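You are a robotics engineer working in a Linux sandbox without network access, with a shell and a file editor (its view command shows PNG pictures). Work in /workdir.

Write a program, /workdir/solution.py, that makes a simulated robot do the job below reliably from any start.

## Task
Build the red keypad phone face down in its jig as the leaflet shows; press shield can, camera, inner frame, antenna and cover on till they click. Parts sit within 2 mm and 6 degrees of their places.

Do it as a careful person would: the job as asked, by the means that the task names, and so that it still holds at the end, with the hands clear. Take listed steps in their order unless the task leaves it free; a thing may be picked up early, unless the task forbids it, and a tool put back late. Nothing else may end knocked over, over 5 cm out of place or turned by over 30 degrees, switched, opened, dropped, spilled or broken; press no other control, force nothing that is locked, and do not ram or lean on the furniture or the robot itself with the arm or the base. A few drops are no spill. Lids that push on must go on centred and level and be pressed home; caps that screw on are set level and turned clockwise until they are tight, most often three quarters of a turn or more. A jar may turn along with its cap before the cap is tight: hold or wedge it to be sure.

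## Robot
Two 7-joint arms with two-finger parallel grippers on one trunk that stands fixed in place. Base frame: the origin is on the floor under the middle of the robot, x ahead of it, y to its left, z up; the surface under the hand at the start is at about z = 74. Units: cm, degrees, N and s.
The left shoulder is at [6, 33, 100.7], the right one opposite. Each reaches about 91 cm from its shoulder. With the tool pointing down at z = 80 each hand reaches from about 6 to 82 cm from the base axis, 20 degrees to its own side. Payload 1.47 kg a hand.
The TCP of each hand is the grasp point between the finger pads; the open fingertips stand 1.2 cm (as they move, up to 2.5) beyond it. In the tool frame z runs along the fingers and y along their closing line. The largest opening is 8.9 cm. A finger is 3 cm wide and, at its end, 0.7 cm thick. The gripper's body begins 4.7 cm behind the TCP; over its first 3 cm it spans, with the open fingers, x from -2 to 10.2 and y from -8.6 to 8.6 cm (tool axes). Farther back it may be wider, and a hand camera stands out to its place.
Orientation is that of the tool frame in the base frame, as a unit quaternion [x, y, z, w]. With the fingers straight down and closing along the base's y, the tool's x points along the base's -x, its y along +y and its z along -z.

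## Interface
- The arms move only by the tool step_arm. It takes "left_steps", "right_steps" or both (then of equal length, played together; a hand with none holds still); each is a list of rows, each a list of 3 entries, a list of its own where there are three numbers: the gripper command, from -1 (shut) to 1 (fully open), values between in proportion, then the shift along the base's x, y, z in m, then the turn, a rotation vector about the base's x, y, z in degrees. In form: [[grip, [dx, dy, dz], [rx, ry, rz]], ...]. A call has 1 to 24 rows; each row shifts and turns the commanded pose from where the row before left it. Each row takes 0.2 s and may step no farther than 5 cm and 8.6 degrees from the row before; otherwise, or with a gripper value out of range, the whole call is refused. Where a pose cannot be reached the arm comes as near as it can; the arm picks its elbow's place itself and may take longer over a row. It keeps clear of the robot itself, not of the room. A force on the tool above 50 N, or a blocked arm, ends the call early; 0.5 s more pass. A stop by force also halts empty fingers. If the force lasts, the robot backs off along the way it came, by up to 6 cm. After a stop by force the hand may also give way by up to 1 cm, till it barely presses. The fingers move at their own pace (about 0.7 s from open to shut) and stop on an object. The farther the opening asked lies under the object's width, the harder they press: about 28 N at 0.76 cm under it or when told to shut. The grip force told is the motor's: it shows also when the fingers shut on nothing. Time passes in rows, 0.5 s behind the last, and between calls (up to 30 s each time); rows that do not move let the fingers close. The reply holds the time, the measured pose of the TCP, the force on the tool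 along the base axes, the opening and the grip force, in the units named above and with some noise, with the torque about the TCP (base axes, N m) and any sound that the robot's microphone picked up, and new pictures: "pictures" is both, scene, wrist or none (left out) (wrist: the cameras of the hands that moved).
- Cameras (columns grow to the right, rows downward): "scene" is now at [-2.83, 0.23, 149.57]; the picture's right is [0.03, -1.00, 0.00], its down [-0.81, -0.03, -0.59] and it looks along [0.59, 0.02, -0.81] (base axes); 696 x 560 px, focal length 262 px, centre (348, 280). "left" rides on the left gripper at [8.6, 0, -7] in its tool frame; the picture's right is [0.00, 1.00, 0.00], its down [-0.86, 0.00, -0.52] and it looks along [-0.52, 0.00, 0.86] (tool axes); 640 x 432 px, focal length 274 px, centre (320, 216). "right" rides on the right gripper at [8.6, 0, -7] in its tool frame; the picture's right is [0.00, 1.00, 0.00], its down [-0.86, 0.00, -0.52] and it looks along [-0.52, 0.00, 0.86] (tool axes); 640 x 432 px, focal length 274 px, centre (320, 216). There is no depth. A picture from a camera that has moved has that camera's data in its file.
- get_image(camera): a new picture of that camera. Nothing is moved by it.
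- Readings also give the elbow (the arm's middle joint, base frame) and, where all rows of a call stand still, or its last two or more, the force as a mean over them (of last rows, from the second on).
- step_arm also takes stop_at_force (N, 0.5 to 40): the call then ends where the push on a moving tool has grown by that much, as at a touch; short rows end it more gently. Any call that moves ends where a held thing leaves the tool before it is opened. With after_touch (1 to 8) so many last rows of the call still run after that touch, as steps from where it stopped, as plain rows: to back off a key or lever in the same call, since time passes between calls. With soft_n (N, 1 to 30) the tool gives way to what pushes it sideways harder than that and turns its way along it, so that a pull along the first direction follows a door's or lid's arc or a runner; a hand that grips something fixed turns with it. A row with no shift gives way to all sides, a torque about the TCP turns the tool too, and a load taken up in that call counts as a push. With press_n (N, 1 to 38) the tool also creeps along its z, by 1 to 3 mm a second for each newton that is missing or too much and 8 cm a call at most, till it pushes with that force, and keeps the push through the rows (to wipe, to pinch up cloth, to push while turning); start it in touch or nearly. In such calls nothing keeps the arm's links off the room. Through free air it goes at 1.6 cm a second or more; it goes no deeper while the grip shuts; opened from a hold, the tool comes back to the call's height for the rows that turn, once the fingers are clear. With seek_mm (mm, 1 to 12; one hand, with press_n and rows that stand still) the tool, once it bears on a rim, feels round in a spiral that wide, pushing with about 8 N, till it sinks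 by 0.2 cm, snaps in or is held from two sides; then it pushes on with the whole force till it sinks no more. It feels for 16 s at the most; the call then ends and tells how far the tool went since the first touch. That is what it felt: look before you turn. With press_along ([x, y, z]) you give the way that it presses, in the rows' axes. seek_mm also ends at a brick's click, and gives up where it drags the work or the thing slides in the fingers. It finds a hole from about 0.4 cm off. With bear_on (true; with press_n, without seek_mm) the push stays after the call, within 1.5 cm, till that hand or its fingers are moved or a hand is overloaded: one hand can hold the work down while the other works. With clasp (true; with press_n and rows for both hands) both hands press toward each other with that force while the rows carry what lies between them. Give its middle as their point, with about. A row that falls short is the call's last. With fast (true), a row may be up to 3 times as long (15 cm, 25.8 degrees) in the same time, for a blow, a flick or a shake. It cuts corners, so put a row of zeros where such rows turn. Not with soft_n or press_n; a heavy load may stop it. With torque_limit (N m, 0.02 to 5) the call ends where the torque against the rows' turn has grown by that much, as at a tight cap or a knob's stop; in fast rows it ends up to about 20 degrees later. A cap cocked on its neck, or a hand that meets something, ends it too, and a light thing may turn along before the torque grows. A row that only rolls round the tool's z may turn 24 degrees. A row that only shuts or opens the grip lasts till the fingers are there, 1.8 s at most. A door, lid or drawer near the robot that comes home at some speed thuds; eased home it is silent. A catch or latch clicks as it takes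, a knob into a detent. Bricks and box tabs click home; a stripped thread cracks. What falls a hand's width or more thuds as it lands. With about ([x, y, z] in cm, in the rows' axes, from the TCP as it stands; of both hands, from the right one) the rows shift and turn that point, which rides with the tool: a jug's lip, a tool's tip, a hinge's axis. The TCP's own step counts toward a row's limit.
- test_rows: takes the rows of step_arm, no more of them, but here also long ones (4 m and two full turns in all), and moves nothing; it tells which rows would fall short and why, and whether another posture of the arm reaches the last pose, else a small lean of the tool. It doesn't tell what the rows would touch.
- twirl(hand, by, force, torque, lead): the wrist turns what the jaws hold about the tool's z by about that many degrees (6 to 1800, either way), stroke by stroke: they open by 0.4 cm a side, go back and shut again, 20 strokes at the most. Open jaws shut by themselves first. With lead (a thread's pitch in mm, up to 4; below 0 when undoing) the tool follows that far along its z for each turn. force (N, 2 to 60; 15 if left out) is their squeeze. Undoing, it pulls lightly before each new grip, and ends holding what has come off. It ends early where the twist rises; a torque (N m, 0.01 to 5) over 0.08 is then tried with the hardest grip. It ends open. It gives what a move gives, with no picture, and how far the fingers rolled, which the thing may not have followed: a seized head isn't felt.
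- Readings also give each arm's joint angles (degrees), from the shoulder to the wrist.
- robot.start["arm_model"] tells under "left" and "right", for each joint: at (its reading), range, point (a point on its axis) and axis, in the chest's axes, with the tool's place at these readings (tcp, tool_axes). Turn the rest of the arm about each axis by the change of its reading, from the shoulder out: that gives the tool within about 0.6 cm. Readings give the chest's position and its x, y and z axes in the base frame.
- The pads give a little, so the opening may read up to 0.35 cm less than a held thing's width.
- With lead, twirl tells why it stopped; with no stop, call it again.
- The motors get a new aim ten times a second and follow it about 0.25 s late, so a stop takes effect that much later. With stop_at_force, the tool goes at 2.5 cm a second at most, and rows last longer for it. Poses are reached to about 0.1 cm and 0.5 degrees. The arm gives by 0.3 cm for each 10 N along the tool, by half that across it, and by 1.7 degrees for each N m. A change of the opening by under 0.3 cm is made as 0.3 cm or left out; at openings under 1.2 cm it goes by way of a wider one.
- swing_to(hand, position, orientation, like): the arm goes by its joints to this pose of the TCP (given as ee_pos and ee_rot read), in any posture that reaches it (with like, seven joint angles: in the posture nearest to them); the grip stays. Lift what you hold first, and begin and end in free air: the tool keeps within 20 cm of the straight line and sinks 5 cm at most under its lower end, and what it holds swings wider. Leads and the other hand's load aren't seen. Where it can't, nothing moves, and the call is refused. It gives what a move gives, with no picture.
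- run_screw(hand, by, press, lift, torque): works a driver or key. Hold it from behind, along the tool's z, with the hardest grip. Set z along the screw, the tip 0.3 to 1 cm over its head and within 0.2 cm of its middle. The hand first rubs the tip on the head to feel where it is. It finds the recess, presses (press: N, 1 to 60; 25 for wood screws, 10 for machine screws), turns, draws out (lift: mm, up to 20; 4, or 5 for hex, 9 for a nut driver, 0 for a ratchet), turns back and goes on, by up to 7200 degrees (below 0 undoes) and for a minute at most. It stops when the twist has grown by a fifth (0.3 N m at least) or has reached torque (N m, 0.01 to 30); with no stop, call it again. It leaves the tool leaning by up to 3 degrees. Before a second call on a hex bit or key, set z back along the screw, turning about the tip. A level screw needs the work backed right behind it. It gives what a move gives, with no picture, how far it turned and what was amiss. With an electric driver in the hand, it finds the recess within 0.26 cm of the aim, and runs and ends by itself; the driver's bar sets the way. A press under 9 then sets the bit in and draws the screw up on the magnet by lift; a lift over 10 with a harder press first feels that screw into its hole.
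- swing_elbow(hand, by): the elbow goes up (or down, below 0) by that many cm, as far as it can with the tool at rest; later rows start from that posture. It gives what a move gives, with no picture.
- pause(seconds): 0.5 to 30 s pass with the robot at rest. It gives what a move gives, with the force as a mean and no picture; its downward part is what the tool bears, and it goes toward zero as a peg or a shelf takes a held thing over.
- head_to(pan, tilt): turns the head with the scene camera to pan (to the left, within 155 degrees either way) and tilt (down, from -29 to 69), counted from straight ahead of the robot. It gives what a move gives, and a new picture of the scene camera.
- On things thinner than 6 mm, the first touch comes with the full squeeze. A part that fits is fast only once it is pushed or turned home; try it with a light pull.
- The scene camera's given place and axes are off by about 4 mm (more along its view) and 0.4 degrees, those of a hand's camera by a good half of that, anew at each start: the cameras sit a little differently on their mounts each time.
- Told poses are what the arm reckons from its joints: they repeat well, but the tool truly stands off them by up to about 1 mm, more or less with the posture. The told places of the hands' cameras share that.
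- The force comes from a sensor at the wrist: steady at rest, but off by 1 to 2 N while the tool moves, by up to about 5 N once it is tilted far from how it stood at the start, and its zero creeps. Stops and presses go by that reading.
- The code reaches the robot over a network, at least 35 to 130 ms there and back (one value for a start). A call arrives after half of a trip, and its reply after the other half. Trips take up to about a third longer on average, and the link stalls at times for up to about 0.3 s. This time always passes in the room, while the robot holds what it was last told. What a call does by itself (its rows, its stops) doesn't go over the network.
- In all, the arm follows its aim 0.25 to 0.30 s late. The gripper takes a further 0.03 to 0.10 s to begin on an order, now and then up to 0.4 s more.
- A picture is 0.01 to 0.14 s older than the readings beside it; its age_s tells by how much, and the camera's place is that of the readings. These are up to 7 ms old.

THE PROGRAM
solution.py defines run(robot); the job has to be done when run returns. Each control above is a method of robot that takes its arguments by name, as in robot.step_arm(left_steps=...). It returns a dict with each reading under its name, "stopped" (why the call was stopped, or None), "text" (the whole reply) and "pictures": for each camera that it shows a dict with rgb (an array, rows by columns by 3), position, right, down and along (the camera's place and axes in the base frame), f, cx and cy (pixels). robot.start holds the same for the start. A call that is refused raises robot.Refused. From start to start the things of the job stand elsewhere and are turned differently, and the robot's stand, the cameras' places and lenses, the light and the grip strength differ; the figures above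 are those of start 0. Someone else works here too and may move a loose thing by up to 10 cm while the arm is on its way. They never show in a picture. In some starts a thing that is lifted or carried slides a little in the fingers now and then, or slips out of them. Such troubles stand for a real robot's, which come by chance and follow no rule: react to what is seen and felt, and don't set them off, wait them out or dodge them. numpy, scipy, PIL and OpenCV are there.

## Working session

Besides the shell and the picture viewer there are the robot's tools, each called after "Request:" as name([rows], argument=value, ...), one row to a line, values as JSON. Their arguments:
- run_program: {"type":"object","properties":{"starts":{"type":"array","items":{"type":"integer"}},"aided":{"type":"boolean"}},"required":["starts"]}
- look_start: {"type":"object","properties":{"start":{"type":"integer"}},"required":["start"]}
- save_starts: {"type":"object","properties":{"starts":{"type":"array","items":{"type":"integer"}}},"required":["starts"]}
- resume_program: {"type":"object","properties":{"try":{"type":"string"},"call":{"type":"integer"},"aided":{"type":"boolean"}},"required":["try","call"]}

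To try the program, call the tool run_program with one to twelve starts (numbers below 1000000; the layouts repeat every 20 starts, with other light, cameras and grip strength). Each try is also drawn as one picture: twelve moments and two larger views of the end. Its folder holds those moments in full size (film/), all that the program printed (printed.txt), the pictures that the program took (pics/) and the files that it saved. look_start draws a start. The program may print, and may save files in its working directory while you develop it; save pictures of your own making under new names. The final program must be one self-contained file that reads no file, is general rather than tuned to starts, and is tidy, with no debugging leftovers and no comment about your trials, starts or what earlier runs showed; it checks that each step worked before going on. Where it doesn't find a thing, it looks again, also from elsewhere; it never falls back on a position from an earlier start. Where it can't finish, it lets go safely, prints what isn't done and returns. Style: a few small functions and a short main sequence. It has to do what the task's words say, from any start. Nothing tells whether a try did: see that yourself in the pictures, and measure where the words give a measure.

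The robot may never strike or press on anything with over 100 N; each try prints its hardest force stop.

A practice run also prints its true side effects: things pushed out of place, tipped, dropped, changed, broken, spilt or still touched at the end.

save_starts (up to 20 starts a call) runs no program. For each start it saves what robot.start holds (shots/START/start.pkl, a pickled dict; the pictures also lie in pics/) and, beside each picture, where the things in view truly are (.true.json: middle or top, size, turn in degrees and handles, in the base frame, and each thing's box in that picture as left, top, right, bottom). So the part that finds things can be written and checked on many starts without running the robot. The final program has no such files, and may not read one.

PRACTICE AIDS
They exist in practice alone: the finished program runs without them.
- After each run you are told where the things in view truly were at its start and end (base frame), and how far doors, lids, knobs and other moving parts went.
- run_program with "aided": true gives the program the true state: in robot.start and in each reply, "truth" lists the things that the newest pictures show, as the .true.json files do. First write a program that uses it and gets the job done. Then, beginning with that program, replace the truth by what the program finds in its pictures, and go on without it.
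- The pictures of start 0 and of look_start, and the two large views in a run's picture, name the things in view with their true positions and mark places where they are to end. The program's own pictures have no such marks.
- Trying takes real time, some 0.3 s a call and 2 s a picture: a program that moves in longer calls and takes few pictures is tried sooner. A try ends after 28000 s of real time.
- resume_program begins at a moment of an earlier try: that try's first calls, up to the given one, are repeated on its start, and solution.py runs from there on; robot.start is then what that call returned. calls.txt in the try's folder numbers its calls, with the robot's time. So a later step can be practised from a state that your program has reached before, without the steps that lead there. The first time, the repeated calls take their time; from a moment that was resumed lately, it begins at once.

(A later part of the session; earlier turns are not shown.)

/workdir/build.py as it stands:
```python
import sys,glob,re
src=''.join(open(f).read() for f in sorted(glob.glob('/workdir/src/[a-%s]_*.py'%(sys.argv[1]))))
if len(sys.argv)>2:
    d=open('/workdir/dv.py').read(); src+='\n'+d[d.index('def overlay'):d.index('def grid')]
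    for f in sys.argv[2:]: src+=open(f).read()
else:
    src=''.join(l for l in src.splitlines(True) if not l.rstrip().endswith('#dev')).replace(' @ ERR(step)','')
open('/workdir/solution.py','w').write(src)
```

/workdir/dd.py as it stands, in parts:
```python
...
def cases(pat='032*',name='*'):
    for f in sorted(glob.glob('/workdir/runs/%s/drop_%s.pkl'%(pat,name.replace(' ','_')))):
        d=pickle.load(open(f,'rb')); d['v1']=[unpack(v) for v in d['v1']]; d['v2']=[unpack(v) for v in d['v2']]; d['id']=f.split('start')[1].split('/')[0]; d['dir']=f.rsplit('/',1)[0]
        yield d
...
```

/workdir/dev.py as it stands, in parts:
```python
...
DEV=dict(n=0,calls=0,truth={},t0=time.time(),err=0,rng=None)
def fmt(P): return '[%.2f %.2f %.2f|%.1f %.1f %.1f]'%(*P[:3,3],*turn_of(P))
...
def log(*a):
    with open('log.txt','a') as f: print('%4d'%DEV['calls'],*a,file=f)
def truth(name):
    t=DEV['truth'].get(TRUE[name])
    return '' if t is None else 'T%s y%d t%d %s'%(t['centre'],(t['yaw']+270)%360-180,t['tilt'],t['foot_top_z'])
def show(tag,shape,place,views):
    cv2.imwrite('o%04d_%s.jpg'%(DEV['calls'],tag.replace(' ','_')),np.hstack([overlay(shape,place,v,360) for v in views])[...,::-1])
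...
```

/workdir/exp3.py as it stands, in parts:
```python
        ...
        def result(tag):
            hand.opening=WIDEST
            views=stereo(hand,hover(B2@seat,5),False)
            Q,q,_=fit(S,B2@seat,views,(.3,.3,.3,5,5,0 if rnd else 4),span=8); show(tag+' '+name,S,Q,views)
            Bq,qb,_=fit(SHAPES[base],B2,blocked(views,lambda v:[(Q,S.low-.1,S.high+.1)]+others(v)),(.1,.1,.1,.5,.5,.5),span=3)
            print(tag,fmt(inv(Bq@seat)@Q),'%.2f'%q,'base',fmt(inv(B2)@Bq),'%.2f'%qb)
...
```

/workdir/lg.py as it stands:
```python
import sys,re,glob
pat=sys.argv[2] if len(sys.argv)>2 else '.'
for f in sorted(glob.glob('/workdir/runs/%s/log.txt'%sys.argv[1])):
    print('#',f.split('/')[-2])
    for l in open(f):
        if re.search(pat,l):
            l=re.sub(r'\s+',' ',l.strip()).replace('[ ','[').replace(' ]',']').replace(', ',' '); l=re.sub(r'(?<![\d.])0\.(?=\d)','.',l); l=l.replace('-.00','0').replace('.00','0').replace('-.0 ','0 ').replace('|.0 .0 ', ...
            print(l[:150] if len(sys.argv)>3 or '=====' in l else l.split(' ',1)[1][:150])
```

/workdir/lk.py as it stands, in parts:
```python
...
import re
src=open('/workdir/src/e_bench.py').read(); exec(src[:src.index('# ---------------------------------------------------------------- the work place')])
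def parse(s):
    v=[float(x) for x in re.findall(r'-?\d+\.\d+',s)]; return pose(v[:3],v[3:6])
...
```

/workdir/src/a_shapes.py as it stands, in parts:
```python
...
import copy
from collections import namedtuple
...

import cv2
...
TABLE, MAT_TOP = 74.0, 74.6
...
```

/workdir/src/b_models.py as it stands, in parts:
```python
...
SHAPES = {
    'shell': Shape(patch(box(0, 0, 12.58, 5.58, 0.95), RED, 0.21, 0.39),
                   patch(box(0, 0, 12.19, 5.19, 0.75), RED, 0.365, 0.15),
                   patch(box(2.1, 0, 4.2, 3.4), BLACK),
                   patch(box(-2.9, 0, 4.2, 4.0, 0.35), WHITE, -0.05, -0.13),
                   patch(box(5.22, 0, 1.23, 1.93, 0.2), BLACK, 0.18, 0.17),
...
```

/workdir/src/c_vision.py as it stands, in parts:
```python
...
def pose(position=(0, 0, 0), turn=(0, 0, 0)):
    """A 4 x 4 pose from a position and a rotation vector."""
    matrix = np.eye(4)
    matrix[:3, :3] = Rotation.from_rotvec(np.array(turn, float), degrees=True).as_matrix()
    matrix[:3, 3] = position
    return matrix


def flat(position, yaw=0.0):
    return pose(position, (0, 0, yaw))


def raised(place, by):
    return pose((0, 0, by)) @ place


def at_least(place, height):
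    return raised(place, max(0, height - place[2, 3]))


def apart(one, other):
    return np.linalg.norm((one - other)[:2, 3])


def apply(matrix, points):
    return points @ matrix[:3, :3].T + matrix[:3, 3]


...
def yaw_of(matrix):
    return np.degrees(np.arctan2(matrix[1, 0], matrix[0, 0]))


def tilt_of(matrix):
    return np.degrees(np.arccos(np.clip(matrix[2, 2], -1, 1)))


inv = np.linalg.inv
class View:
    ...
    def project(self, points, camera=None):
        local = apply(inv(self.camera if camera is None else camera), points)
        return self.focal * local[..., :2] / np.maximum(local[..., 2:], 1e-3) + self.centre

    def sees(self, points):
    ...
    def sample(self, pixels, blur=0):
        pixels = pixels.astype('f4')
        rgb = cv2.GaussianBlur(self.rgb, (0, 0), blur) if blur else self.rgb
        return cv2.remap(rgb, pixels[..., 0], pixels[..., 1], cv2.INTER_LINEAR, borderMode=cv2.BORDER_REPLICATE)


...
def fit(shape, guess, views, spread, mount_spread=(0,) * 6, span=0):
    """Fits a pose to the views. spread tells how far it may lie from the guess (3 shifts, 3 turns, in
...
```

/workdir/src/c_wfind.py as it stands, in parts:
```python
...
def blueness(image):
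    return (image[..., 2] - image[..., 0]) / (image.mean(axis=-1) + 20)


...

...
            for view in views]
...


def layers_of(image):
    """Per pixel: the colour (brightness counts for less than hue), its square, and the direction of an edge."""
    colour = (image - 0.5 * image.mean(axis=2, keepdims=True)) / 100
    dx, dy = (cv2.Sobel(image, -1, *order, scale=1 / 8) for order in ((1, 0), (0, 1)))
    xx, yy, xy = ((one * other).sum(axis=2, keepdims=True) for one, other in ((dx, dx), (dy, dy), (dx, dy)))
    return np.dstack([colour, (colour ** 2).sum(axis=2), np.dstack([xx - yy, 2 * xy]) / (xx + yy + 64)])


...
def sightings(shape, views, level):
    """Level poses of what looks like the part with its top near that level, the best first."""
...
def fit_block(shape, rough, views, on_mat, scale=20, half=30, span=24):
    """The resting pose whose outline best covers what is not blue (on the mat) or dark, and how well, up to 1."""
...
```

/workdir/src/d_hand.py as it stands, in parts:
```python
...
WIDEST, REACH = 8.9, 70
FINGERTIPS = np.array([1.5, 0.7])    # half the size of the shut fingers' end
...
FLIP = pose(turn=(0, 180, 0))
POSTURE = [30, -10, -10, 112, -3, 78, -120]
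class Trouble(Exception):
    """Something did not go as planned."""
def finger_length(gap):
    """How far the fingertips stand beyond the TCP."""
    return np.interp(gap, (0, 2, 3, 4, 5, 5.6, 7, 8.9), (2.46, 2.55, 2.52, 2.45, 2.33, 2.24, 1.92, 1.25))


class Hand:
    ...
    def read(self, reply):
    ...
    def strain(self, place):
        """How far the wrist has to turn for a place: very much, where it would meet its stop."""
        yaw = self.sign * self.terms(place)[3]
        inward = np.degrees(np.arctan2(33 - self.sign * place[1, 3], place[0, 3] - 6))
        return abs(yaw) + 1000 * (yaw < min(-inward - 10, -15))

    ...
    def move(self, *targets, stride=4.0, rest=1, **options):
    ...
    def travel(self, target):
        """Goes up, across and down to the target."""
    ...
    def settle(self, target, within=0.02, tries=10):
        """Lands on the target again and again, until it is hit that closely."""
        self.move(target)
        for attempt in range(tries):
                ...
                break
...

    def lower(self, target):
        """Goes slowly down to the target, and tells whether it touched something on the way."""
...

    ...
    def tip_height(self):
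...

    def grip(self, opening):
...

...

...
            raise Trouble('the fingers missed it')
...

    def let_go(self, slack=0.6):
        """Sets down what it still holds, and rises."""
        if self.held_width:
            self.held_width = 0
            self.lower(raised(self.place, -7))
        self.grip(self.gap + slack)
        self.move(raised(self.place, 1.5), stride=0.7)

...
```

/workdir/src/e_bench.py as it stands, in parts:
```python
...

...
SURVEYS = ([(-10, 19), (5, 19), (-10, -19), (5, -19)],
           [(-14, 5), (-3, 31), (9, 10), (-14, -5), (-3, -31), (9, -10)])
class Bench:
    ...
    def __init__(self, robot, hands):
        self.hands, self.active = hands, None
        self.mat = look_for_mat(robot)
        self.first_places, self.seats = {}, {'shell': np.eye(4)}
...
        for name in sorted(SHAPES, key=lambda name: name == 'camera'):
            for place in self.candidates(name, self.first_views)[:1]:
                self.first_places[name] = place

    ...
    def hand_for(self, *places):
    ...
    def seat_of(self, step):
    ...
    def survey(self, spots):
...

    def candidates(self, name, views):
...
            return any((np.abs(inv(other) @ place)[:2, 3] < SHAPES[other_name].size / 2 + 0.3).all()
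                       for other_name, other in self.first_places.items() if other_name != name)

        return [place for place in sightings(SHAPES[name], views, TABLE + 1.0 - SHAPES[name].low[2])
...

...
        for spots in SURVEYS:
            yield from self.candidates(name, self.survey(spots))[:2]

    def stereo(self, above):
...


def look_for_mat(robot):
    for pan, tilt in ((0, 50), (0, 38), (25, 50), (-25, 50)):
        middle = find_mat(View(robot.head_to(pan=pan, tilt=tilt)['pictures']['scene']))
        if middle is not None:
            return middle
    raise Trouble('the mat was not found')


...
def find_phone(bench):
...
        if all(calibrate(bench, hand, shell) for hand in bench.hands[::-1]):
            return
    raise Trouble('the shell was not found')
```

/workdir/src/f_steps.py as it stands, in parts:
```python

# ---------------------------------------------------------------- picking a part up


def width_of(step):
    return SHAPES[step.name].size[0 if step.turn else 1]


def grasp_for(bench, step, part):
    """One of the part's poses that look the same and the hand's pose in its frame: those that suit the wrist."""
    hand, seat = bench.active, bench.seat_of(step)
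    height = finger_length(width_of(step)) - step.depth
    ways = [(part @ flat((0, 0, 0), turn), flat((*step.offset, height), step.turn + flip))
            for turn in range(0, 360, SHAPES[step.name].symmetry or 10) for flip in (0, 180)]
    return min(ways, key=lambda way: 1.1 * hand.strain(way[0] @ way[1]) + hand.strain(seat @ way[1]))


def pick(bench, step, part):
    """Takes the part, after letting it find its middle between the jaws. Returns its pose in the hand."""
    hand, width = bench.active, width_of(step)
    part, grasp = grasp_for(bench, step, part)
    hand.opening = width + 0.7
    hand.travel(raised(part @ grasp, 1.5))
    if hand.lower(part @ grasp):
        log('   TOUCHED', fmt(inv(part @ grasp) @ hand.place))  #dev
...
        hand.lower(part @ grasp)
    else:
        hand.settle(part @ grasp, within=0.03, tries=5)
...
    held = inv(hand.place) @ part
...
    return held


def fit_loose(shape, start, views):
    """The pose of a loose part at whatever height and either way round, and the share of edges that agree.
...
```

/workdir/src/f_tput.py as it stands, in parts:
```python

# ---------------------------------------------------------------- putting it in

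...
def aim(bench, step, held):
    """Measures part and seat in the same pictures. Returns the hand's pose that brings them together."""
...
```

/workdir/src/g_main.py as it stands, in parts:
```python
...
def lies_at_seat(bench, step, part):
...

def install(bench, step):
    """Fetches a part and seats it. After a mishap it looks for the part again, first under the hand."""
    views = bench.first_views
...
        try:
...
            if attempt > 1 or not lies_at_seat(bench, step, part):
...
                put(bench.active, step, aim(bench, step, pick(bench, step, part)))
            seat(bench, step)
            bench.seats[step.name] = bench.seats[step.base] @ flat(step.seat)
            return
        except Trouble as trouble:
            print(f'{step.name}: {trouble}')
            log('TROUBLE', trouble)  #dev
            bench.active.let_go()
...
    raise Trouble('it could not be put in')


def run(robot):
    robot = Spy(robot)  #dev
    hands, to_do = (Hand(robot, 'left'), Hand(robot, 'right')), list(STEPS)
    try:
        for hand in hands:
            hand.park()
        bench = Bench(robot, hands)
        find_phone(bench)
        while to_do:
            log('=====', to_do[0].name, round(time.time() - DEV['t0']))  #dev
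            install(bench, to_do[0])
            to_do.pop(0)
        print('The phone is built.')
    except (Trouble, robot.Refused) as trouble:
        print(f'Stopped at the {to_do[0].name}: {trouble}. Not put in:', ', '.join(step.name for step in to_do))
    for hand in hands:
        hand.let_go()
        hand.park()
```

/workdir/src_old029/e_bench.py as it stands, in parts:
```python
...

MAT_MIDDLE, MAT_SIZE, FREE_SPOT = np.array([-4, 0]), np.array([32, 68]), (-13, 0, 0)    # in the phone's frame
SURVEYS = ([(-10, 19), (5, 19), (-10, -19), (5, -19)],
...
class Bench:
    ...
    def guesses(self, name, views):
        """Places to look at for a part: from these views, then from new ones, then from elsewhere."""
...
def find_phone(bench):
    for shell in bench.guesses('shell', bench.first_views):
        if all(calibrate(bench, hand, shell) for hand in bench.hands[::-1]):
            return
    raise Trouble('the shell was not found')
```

```bash
cd /workdir && python lg.py '035*' . | grep -v '^cal '
```

```text
# 035_start0
45 ===== sim card
found right [44.46 -24.94 75.44|.2] 10 T[44.5 -25.0 75.3] y0 t0 [75.3 75.4]
gap 2.5 2.5
lies [41.97 -4.41 74.70|.2] 10 T[42.0 -4.4 74.6] y0 t0 [74.6 74.7]
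WIGGLE (0 -2 0) .2 8 4 tip 74.58 [42.03 -6.29 74.58|-.3 .1 -15.6]
lies [42.02 -4.47 74.74|-2.3] 10 T[42.1 -4.5 74.6] y-3 t0 [74.6 74.7]
WIGGLE (0 2 0) .08 8 4 tip 74.55 [42.04 -2.51 74.55|.1 .2 -2.2]
lies [42.14 -4.47 74.72|-.0] 10 T[42.2 -4.5 74.6] y0 t0 [74.6 74.7]
WIGGLE (0 -2 0) .12 8 2 tip 74.57 [42.13 -6.44 74.57|.2 -.2 -.1]
lies [41.98 -4.37 74.68|7.7] 10 T[42.0 -4.4 74.6] y7 t0 [74.6 74.7]
WIGGLE (0 2 0) .12 8 8 tip 74.56 [42.08 -2.39 74.56|.3 -.2 7.8]
lies [42.04 -4.33 74.68|7.9] 10 T[42.1 -4.4 74.6] y8 t0 [74.6 74.7]
PUSH -2 .2 2 felt 74.55 tip 74.55 [.1 1.7 2.3]
lies [42.33 -6.26 74.68|7.7] 10 T[42.4 -6.3 74.6] y8 t0 [74.6 74.7]
PUSH 2 .5 2 felt 74.55 tip 74.64 [-.1 .0 .6]
lies [42.34 -6.23 74.69|7.9] 10 T[42.4 -6.3 74.6] y8 t0 [74.6 74.7]
PUSH -2 .2 0 felt 74.54 tip 74.56 [.1 -.1 .0]
lies [42.61 -8.23 74.66|10.8] 10 T[42.6 -8.3 74.6] y11 t0 [74.6 74.7]
# 035_start15
45 ===== shield can
found right [64.10 -16.48 75.33|-.1] .79 T[64.0 -16.5 75.2] y0 t0 [75.1 75.4]
gap 3.0 3.0
lies [470 -4.52 74.86|-.1] .73 T[46.9 -4.5 74.7] y0 t0 [74.6 74.9]
WIGGLE (0 -2 0) .2 8 4 tip 74.85 [47.04 -6.37 74.85|-.2 -.2 -15.7]
lies [47.01 -4.85 74.86|.6] .75 T[47.0 -4.8 74.7] y0 t0 [74.6 74.9]
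WIGGLE (0 2 0) .08 8 4 tip 74.82 [46.99 -2.80 74.82|-.3 -.3 .8]
lies [47.09 -4.28 74.86|1.7] .75 T[47.0 -4.3 74.7] y2 t0 [74.6 74.9]
WIGGLE (0 -2 0) .12 8 2 tip 74.85 [47.13 -6.19 74.85|.2 .3 1.6]
lies [47.07 -4.70 74.84|3.6] .76 T[47.0 -4.7 74.7] y4 t0 [74.6 74.9]
WIGGLE (0 2 0) .12 8 8 tip 74.84 [47.22 -2.77 74.84|.2 -.1 3.1]
lies [47.08 -4.52 74.87|4.3] .78 T[47.0 -4.5 74.7] y4 t0 [74.6 74.9]
PUSH -2 .2 2 felt 74.58 tip 74.58 [.0 .2 1.0]
lies [47.21 -6.55 74.82|3.8] .81 T[47.1 -6.5 74.7] y4 t0 [74.6 74.9]
PUSH 2 .5 2 felt 74.58 tip 74.58 [-.9 -.7 1.6]
lies [47.04 -4.51 74.85|3.6] .79 T[47.0 -4.5 74.7] y3 t0 [74.6 74.9]
PUSH -2 .2 0 felt 74.57 tip 74.86 [.5 2.8 5.1]
lies [47.17 -5.56 74.82|3.6] .80 T[47.1 -5.6 74.7] y4 t0 [74.6 74.9]
PINCH shield can 0 tip 74.59 74.58 F 2.7 | .39/74.56/3/2 0/74.55/3/0 0/74.55/4/8 0/74.55/4/27
lifted gap 0 None T[47.1 -5.6 77.1] y3 t0 [77.0 77.3]
lies [47.19 -5.59 74.84|3.5] .76 T[47.1 -5.6 74.7] y3 t0 [74.6 74.9]
PINCH shield can 90 tip 74.57 74.57 F 3.0 | .29/74.57/3/0 .01/74.58/3/0 .01/74.58/3/18 .01/74.58/3/27
lifted gap .01 None T[47.2 -5.6 77.2] y3 t0 [77.0 77.3]
lies [47.26 -5.62 74.89|3.5] .77 T[47.2 -5.6 74.7] y3 t0 [74.6 74.9]
PINCH shield can 0 tip 74.58 74.58 F .4 | .33/74.58/1/1 .05/74.58/1/0 0/74.57/3/16 0/74.57/3/28
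lifted gap 0 None T[47.2 -5.6 77.2] y3 t0 [77.0 77.3]
lies [47.26 -5.62 74.86|3.4] .76 T[47.2 -5.6 74.7] y3 t0 [74.6 74.9]
PINCH shield can 90 tip 74.57 74.57 F .5 | .35/74.58/0/0 .04/74.58/1/0 .01/74.59/2/18 .01/74.59/0/27
lifted gap .01 None T[47.3 -5.7 77.2] y3 t0 [77.0 77.3]
lies [46.96 -5.65 74.89|3.8] .79 T[46.9 -5.6 74.7] y4 t0 [74.6 74.9]
PINCH shield can 0 tip 74.57 74.66 F .2 | .36/74.64/0/0 .08/74.62/0/0 0/74.61/0/18 0/74.61/0/27
lifted gap 0 None T[46.9 -5.6 77.2] y4 t0 [77.0 77.3]
lies [47.02 -5.62 74.83|3.6] .75 T[46.9 -5.6 74.7] y4 t0 [74.6 74.9]
STOPPED stopped in row 2 (right hand): the held thing left the tool; the commanded pose is now the measured one
PINCH shield can 90 tip 74.57 74.67 F .4 | .35/74.66/0/0 .07/74.65/0/0 -.24/74.79/3/0 -.83/74.88/2/0
lifted gap -.83 None T[47.4 -5.5 74.7] y3 t0 [74.6 74.9]
lies [47.47 -5.52 74.83|3.2] .75 T[47.4 -5.5 74.7] y3 t0 [74.6 74.9]
TOUCHED [-.02 -.08 .10|-.1 -.2 -.0]
gap 3.0 3.0
TROUBLE it slipped out of the fingers
```

View /workdir/v/a.png

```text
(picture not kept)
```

```bash
cd /workdir && python - <<'EOF'
import re
f=open('src/f_steps.py').read()
a=f.index('# ---------------------------------------------------------------- putting it in')
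put=f[a:]
open('src/f_tput.py','w').write('\n\n'+put)
open('src/f_steps.py','w').write('''

# ---------------------------------------------------------------- picking a part up


def width_of(step):
    return SHAPES[step.name].size[0 if step.turn else 1]


def grasp_for(bench, step, part):
    """One of the part's poses that look the same and the hand's pose in its frame: those that suit the wrist."""
    hand, seat = bench.active, bench.seat_of(step)
    height = finger_length(width_of(step)) - step.depth
    ways = [(part @ flat((0, 0, 0), turn), flat((*step.offset, height), step.turn + flip))
            for turn in range(0, 360, SHAPES[step.name].symmetry or 10) for flip in (0, 180)]
    return min(ways, key=lambda way: 1.1 * hand.strain(way[0] @ way[1]) + hand.strain(seat @ way[1]))


def pick(bench, step, part):
    """Takes the part, after letting it find its middle between the jaws. Returns its pose in the hand."""
    hand, width = bench.active, width_of(step)
    part, grasp = grasp_for(bench, step, part)
    hand.opening = width + 0.7
    hand.travel(raised(part @ grasp, 1.5))
    if hand.lower(part @ grasp):
        log('   TOUCHED', fmt(inv(part @ grasp) @ hand.place))  #dev
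        hand.settle(raised(at_least(part @ grasp, hand.place[2, 3]), 0.08), within=0.03, tries=3)
        hand.lower(part @ grasp)
    else:
        hand.settle(part @ grasp, within=0.03, tries=5)
    if hand.tip_height() > part[2, 3] - LEAST_DEPTH:
        raise Trouble('something is in the way of the fingers')
    held = inv(hand.place) @ part
    hand.squeeze(width)
    hand.grip(width + 0.4)
    hand.lift(width)
    return held


def fit_loose(shape, start, views):
    """The pose of a loose part at whatever height and either way round, and the share of edges that agree.
    If it does not seem to lie level, it is tried leaning to every side."""
    def best(starts, span, tilt):
        spread = (0.5, 0.5, 0.5, tilt, tilt, 5 * bool(shape.symmetry))
        return max((fit(shape, start, views, spread, span=span)[:2] for start in starts), key=lambda result: result[1])

    def both_ways(place):
        return [place @ flat((0, 0, 0), turn) for turn in (0, 180)[:1 + (shape.symmetry == 360)]]

    tilt = 4 * (shape.size.max() > 8)
    level = best(both_ways(best([raised(start, z) for z in (-0.4, 0.3)], 10, tilt)[0]), 2, tilt)
    if level[1] > 0.8:
        return level
    pitch, roll = np.minimum(np.degrees(1 / shape.size), 13)
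    leans = [(0, 0, 0)] + [turn for k in (-2, -1, 1, 2) for turn in ((k * roll, 0, 0), (0, k * pitch, 0))]
    leaning = best([place for lean in leans for place in both_ways(start @ pose(turn=lean))], 12, 8)
    for _ in range(2):
        leaning = best(both_ways(leaning[0]), 4, 8)
    return max(level, (leaning[0], leaning[1] - 0.08), key=lambda result: result[1])


def measure(bench, step, rough):
    """Looks closely at a loose part, and follows it if it has been moved. Returns its pose or None.
    A camera that has tumbled, or lies at the mat's edge, is first stood up."""
    shape = SHAPES[step.name]
    for _ in range(6):
        hand = bench.hand_for(rough, bench.seat_of(step))
        above = raised(np.matmul(*grasp_for(bench, step, rough)), 3)
        views = bench.stereo(flat(above[:3, 3]) if step.name == 'camera' else above)
        near = [place for place in bench.candidates(step.name, views) if apart(place, rough) < 14]
        start = next((place for place in near if apart(place, rough) < 2), rough)
        if step.name == 'camera' and not is_over_jig(hand.phone, start):
            on_mat = way_off_mat(hand.phone, start)[0] < -1.8
            start, share = fit_block(shape, start, views, on_mat)
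            log('block', fmt(start), 'tilt %d' % tilt_of(start), '%.2f' % share, truth(step.name)); show('block', shape, start, views)  #dev
            if share > 0.5 and (tilt_of(start) > 10 or not on_mat):
                rough = stand_up(bench, start, on_mat)
                continue
        part, share = fit_loose(shape, start, views)
        log('found', hand.side, fmt(part), 't%d %.2f' % (tilt_of(part), share), truth(step.name)); show('found ' + step.name, shape, part, views)  #dev
        if share > 0.55:
            return part
        if not near or apart(near[0], rough) < 2:
            break
        log('   MOVED', fmt(rough), fmt(near[0]))  #dev
        rough = near[0]
    return None


def find(bench, step, guesses):
    for rough in chain(guesses[:2], bench.search(step.name)):
        part = measure(bench, step, rough)
        if part is not None:
            return part
    raise Trouble('it was not found')


# ---------------------------------------------------------------- parts that lie badly


def way_off_mat(phone, place):
    """How far a place lies beyond the mat's nearest edge, and the yaw that points out over that edge."""
    at = (inv(phone) @ place)[:2, 3] - MAT_MIDDLE
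    axis = np.argmax(np.abs(at) - MAT_SIZE / 2)
    return abs(at[axis]) - MAT_SIZE[axis] / 2, yaw_of(phone) + 90 * axis + 180 * (at[axis] < 0)


def is_over_jig(phone, place):
    return (np.abs(inv(phone) @ place)[:2, 3] < (7.5, 4)).all()


def free_spot(bench, shape):
    """A place on the mat in front of the jig with room for the part and the fingers."""
    phone = bench.active.phone
    spots = [flat((*(phone @ pose((x, y, 0)))[:2, 3], MAT_TOP - shape.low[2]))
             for x in (-14, -11, -17) for y in (0, -3, 3, -6, 6)]
    return max(spots, key=lambda spot: round(bare_share(bench.first_views, spot, shape.size / 2 + 1.8), 2))


def lay_down(hand, held, spot, turn):
    """Carries the part to the spot with the hand turned so, and sets it down."""
    target = pose(spot[:3, 3] - apply(turn, held[:3, 3])) @ turn
    hand.travel(raised(target, 5))
    hand.move(raised(target, 2.5))
    hand.let_go(slack=1.0)
    return spot


def stand_up(bench, camera, on_mat):
    """Takes the camera with a corner of the fingers and sets it down at a free spot, which it returns.
    One that lies on the mat is tipped back onto its base on the way."""
    hand, middle = bench.active, flat(apply(camera, np.array([0, 0, -0.15])))
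    yaw = np.degrees(np.arctan2(camera[1, 2], camera[0, 2])) if on_mat else way_off_mat(hand.phone, camera)[1]
    grasp = middle @ flat((0, 0, finger_length(1.2) - 0.3), yaw + 180) @ pose((-0.8, 0, 0))
    tip_it = on_mat and (inv(hand.phone) @ camera)[0, 3] < 5
    if not tip_it:
        grasp = min(grasp, grasp @ flat((0, 0, 0), 180), key=hand.strain)
    hand.opening = 2.6
    hand.travel(raised(grasp, 2))
    if hand.lower(grasp):
        hand.move(raised(hand.place, 0.08))
    held = inv(hand.place) @ middle
    hand.lift(0.85, slack=0.85)
    turn = flat((0, 0, 0), 90 * hand.sign) @ pose(turn=(0, 62, 0)) if tip_it else np.eye(4)
    log('   tipped', tip_it)  #dev
    return lay_down(hand, held, free_spot(bench, SHAPES['camera']), turn)


def rough_grasps(shape, part, views):
    """Ways to take a part that lies anyhow: the middle between the edges that the jaws meet, and the width there.
    Those with bare mat under the fingers come first."""
    ways = []
    for turn in range(0, 180, 90 if shape.symmetry else 30):
        long, wide = shape.size[::-1] if turn == 90 else shape.size
        for shift in np.linspace(-1, 1, 5):
            middle = part @ flat((0, 0, 0), turn) @ pose((shift * max(long / 2, 1.2), 0, 0))
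            edges = apply(part @ flat((0, 0, 0), turn), np.array([[shift * long / 2, y * wide / 2, 0] for y in (-1, 1)]))
            across, height = edges[1] - edges[0], edges[:, 2].min()
            place = flat((*middle[:2, 3], height), np.degrees(np.arctan2(-across[0], across[1])))
            width = np.linalg.norm(across[:2])
            room = min(bare_share(views, place @ pose((0, y * (width / 2 + 0.8), 0)), (1.7, 0.5)) for y in (-1, 1))
            score = room + 0.1 * min(height - MAT_TOP, 0.6) - 0.1 * abs(across[2]) - 0.06 * abs(shift)
            if width < WIDEST - 0.7:
                ways.append((score, place, width))
    return [way[1:] for way in sorted(ways, key=lambda way: -way[0])]


def rescue(bench, step, part):
    """Takes a dropped part wherever the fingers can reach down beside it, and sets it down at a spot that it returns.
    The main board is too thin for that: it is taken by its camera socket and goes back on its stand."""
    hand, shape = bench.active, SHAPES[step.name]
    if step.name == 'main board':
        ways, spot = [(part @ flat(SOCKET, 90), 1.45)], bench.first_places[step.name]
    else:
        ways, spot = rough_grasps(shape, part, bench.views), free_spot(bench, shape)
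    for place, width in ways:
        grasp = min((place @ flat((0, 0, finger_length(width)), flip) for flip in (0, 180)), key=hand.strain)
        hand.opening = width + 0.7
        hand.travel(raised(grasp, 2))
        hand.move(grasp @ pose((0, 0, 0.8)))
        hand.lower(grasp @ pose((0, 0, -0.5)))
        log('  reach', fmt(inv(part) @ place), '%.2f' % (inv(grasp) @ hand.place)[2, 3])  #dev
        if (inv(grasp) @ hand.place)[2, 3] < -LEAST_DEPTH:
            held = inv(hand.place) @ part
            hand.lift(width)
            turns = [flat((0, 0, 0), flip - yaw_of(held)) for flip in (0, 180)]
            return lay_down(hand, held, spot, min(turns, key=lambda turn: hand.strain(spot @ turn)))
    raise Trouble('the fingers could not reach it')
''')

h=open('src/d_hand.py').read()
h=h.replace('''    def let_go(self, slack=0.6):''','''    def squeeze(self, width):
        """Shuts the jaws in small steps, since fast fingers ride up on a low edge."""
        for opening in np.arange(self.opening, width - 0.3, -0.31)[1:]:
            self.grip(opening)
        self.grip(width - 0.8)

    def lift(self, width, slack=0.0):
        """Takes hold of a thing that is so wide, or up to slack wider, and lifts it."""
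        self.squeeze(width)
        log('gap', self.gap, '%.2f' % width)  #dev
        if not width - 0.35 < self.gap < width + slack + 0.35:
            raise Trouble('the fingers missed it')
        self.held_width = self.gap
        self.move(raised(self.place, 1.5), stride=0.8)

    def let_go(self, slack=0.6):''')
h=h.replace("FINGERTIPS = np.array([1.5, 0.7])    # half the size of the shut fingers' end\n","FINGERTIPS = np.array([1.5, 0.7])    # half the size of the shut fingers' end\nLEAST_DEPTH = 0.17    # how far the fingertips must reach down an edge for the pads to meet it\n")
open('src/d_hand.py','w').write(h)

w=open('src/c_wfind.py').read()
w=w.replace('''def layers_of(image):''','''def bare_share(views, place, half):
    """How much of a rectangle with this middle and half size is seen to be bare mat."""
    grid = np.stack(np.meshgrid(*(np.linspace(-h, h, int(8 * h) + 1) for h in half), [0]), axis=-1)[:, :, 0]
    points = apply(flat((*place[:2, 3], MAT_TOP), yaw_of(place)), grid)
    bare = [view.sees(points) & (blueness(view.sample(view.project(points))) > np.percentile(blueness(view.rgb[::8, ::8]), 85) / 2)
            for view in views]
    return np.any(bare, axis=0).mean()


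def layers_of(image):''')
open('src/c_wfind.py','w').write(w)

e=open('src/e_bench.py').read()
e=e.replace("MAT_MIDDLE, MAT_SIZE, FREE_SPOT = np.array([-4, 0]), np.array([32, 68]), (-13, 0, 0)    # in the phone's frame","MAT_MIDDLE, MAT_SIZE = np.array([-4, 0]), np.array([32, 68])    # in the phone's frame\nSOCKET = (4.1, 0.45, 0.3)    # where the jaws can take the main board's camera socket")
e=e.replace("""        self.first_views = self.survey(SURVEYS[0])
""","""        self.views = self.first_views = self.survey(SURVEYS[0])
""")
a=e.index('    def candidates(self'); b=e.index('def look_for_mat')
e=e[:a]+'''    def candidates(self, name, views):
        """Where the views may show the part. The black stands of other parts look much like the camera."""
        def is_stand(place):
            return any((np.abs(inv(other) @ place)[:2, 3] < SHAPES[other_name].size / 2 + 0.3).all()
                       for other_name, other in self.first_places.items() if other_name != name)

        return [place for place in sightings(SHAPES[name], views, TABLE + 1.0 - SHAPES[name].low[2])
                if name != 'camera' or not is_stand(place)]

    def search(self, name):
        """Places to look at for a part: from new views, then from elsewhere."""
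        for spots in SURVEYS:
            yield from self.candidates(name, self.survey(spots))[:2]

    def stereo(self, above):
        self.views = self.active.stereo(above, farthest=self.mat[0] + 14)
        return self.views


'''+e[b:]
e=e.replace("for shell in bench.guesses('shell', bench.first_views):","for shell in chain(bench.candidates('shell', bench.first_views)[:2], bench.search('shell')):")
open('src/e_bench.py','w').write(e)
s=open('src/a_shapes.py').read()
s=s.replace("from collections import namedtuple\n","from collections import namedtuple\nfrom itertools import chain\n"); open('src/a_shapes.py','w').write(s)

g=open('src/g_main.py').read()
a=g.index('def install('); b=g.index('def run(')
g=g[:a]+'''def install(bench, step):
    """Fetches a part and seats it. After a mishap it looks for the part again, first under the hand."""
    views = bench.first_views
    for attempt in range(6):
        try:
            part = find(bench, step, bench.candidates(step.name, views))
            if not attempt:
                bench.first_places[step.name] = part
            if attempt > 1 or not lies_at_seat(bench, step, part):
                if tilt_of(part) > 6 or apart(part, bench.first_places[step.name]) > 1 or attempt % 3 == 2:
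                    part = find(bench, step, [rescue(bench, step, part)])
                put(bench.active, step, aim(bench, step, pick(bench, step, part)))
            seat(bench, step)
            bench.seats[step.name] = bench.seats[step.base] @ flat(step.seat)
            return
        except Trouble as trouble:
            print(f'{step.name}: {trouble}')
            log('TROUBLE', trouble)  #dev
            bench.active.let_go()
            views = bench.stereo(flat((*bench.active.place[:2, 3], TABLE + 12)))
    raise Trouble('it could not be put in')


'''+g[b:]
open('src/g_main.py','w').write(g)
EOF
cat > t17.py <<'EOF'
from dd import *
import sys
from collections import defaultdict
F=defaultdict(list); T=defaultdict(list)
for i,d in enumerate(cases()):
    if i%2!=int(sys.argv[1]): continue
    t=d['truth']; shape=SHAPES[d['name']]; c=np.array(t['centre'])
    S=sightings(shape,d['v2'],TABLE+1.0-shape.low[2]); k=0
    for p in S:
        true=np.linalg.norm(p[:2,3]-c[:2])<2
        if not true:
            k+=1
            if k>2 or apart(p,flat(c))>12 or d['name']=='camera': continue
        q,s=fit_loose(shape,p,d['v2'])
        if np.linalg.norm(q[:2,3]-c[:2])<1: T[d['name']].append('%d/%d:%.2f'%(t['tilt'],tilt_of(q),s))
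        else: F[d['name']].append(round(float(s),2))
for n in T: print(n,' '.join(T[n]),'| false',sorted(F[n])[-3:])
EOF
export OPENBLAS_NUM_THREADS=1; (python t17.py 0 > o0.txt 2>&1 &  python t17.py 1 > o1.txt 2>&1; wait); sort o0.txt o1.txt
```

```text
antenna 0/0:0.89 180/56:0.45 0/0:0.96 | false []
antenna 0/0:0.95 0/0:1.00 180/27:0.34 0/0:0.74 0/0:0.95 | false []
battery 0/0:0.93 17/16:0.76 7/6:0.81 | false [0.46]
battery 0/0:0.96 14/14:0.90 0/0:0.93 9/9:0.79 6/5:0.69 | false []
camera 0/0:0.81 0/0:0.91 0/0:0.73 94/0:0.51 | false []
camera 0/0:0.88 0/0:0.69 0/0:0.72 | false []
cover 6/5:0.98 12/11:0.94 7/7:0.94 | false []
cover 7/7:0.99 3/2:0.98 10/9:0.97 10/10:0.97 | false [0.56]
earpiece 0/0:0.82 0/0:0.82 0/0:0.99 | false []
earpiece 0/0:0.88 0/0:0.83 0/0:0.81 0/0:0.98 0/0:0.91 | false [0.32]
inner frame 11/11:0.96 24/23:0.90 20/20:0.82 | false []
inner frame 25/24:0.82 0/0:0.90 0/0:0.94 | false [0.46, 0.63]
keymat 0/0:0.92 7/6:0.90 6/5:0.79 | false []
keymat 0/0:0.93 0/0:0.95 28/27:0.91 0/0:0.94 | false []
loudspeaker 0/0:0.92 10/10:0.71 | false [0.24, 0.26, 0.27]
loudspeaker 15/16:0.73 12/8:0.60 13/14:0.75 0/0:0.83 | false [0.17, 0.23, 0.24]
main board 0/0:0.92 | false [0.35]
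main board 0/0:0.95 29/28:0.87 2/2:0.94 | false []
motor 0/0:0.98 0/5:0.83 0/0:0.92 0/0:0.87 | false []
motor 0/0:1.00 | false [0.42]
screen 0/0:0.93 18/18:0.88 17/17:0.91 0/0:0.96 | false []
screen 22/22:0.89 23/23:0.91 23/22:0.88 0/0:0.85 | false []
shield can 0/0:0.84 23/22:0.84 0/0:0.86 180/0:0.82 | false []
shield can 15/15:0.78 0/0:0.71 0/0:0.91 0/0:0.85 | false [0.24, 0.24]
sim card 0/0:0.96 0/0:1.00 17/16:0.91 0/0:0.93 | false []
sim card 180/0:0.93 0/0:0.94 17/17:0.87 0/0:0.99 | false []
```

```bash
cd /workdir && cat > chaos.py <<'EOF'

import pickle
CHAOS=dict(skip=('sim card',),done=set())
def pack(v): return dict(rgb=np.clip(v.rgb+.5,0,255).astype('u1'),told=v.told,camera=v.camera,focal=v.focal,centre=v.centre,blinds=v.blinds,hand=v.hand)
_aim,_install=aim,install
def aim(bench,step,held):
    hand=bench.active; rng=DEV['rng']
    if step.name in CHAOS['done'] or step.name in CHAOS['skip']: return _aim(bench,step,held)
    CHAOS['done'].add(step.name)
    above=raised(bench.seat_of(step)@inv(held),2.6); side=above@pose((4.5,5*hand.sign,0)); level=max(TABLE+6.8,above[2,3])
    rows=hand.rows([at_least(hand.place,level),at_least(side,level),side,above,above,above],4.0)[:24]
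    k=int(rng.integers(0,len(rows)-2)); hand.opening=hand.gap+.8; hand.held_width=0
    for r in rows[k:]: r[0]=2*hand.opening/WIDEST-1
    hand.read(hand.robot.step_arm(**{hand.side+'_steps':rows[:k+3]}))
    log('DROP','%d/%d'%(k,len(rows)),'hand',(inv(hand.phone)@hand.place)[:2,3])
    raise Trouble('dropped')
def install(bench,step):
    try: _install(bench,step); log('OK',step.name)
    except Trouble as e:
        log('FAILED',step.name,e,truth(step.name))
        if step.name in ('main board','inner frame'): raise
        bench.seats[step.name]=bench.seats[step.base]@flat(step.seat)
EOF
python build.py g dev.py chaos.py && python -c "import ast;ast.parse(open('solution.py').read())"
```

```text
(no output)
```

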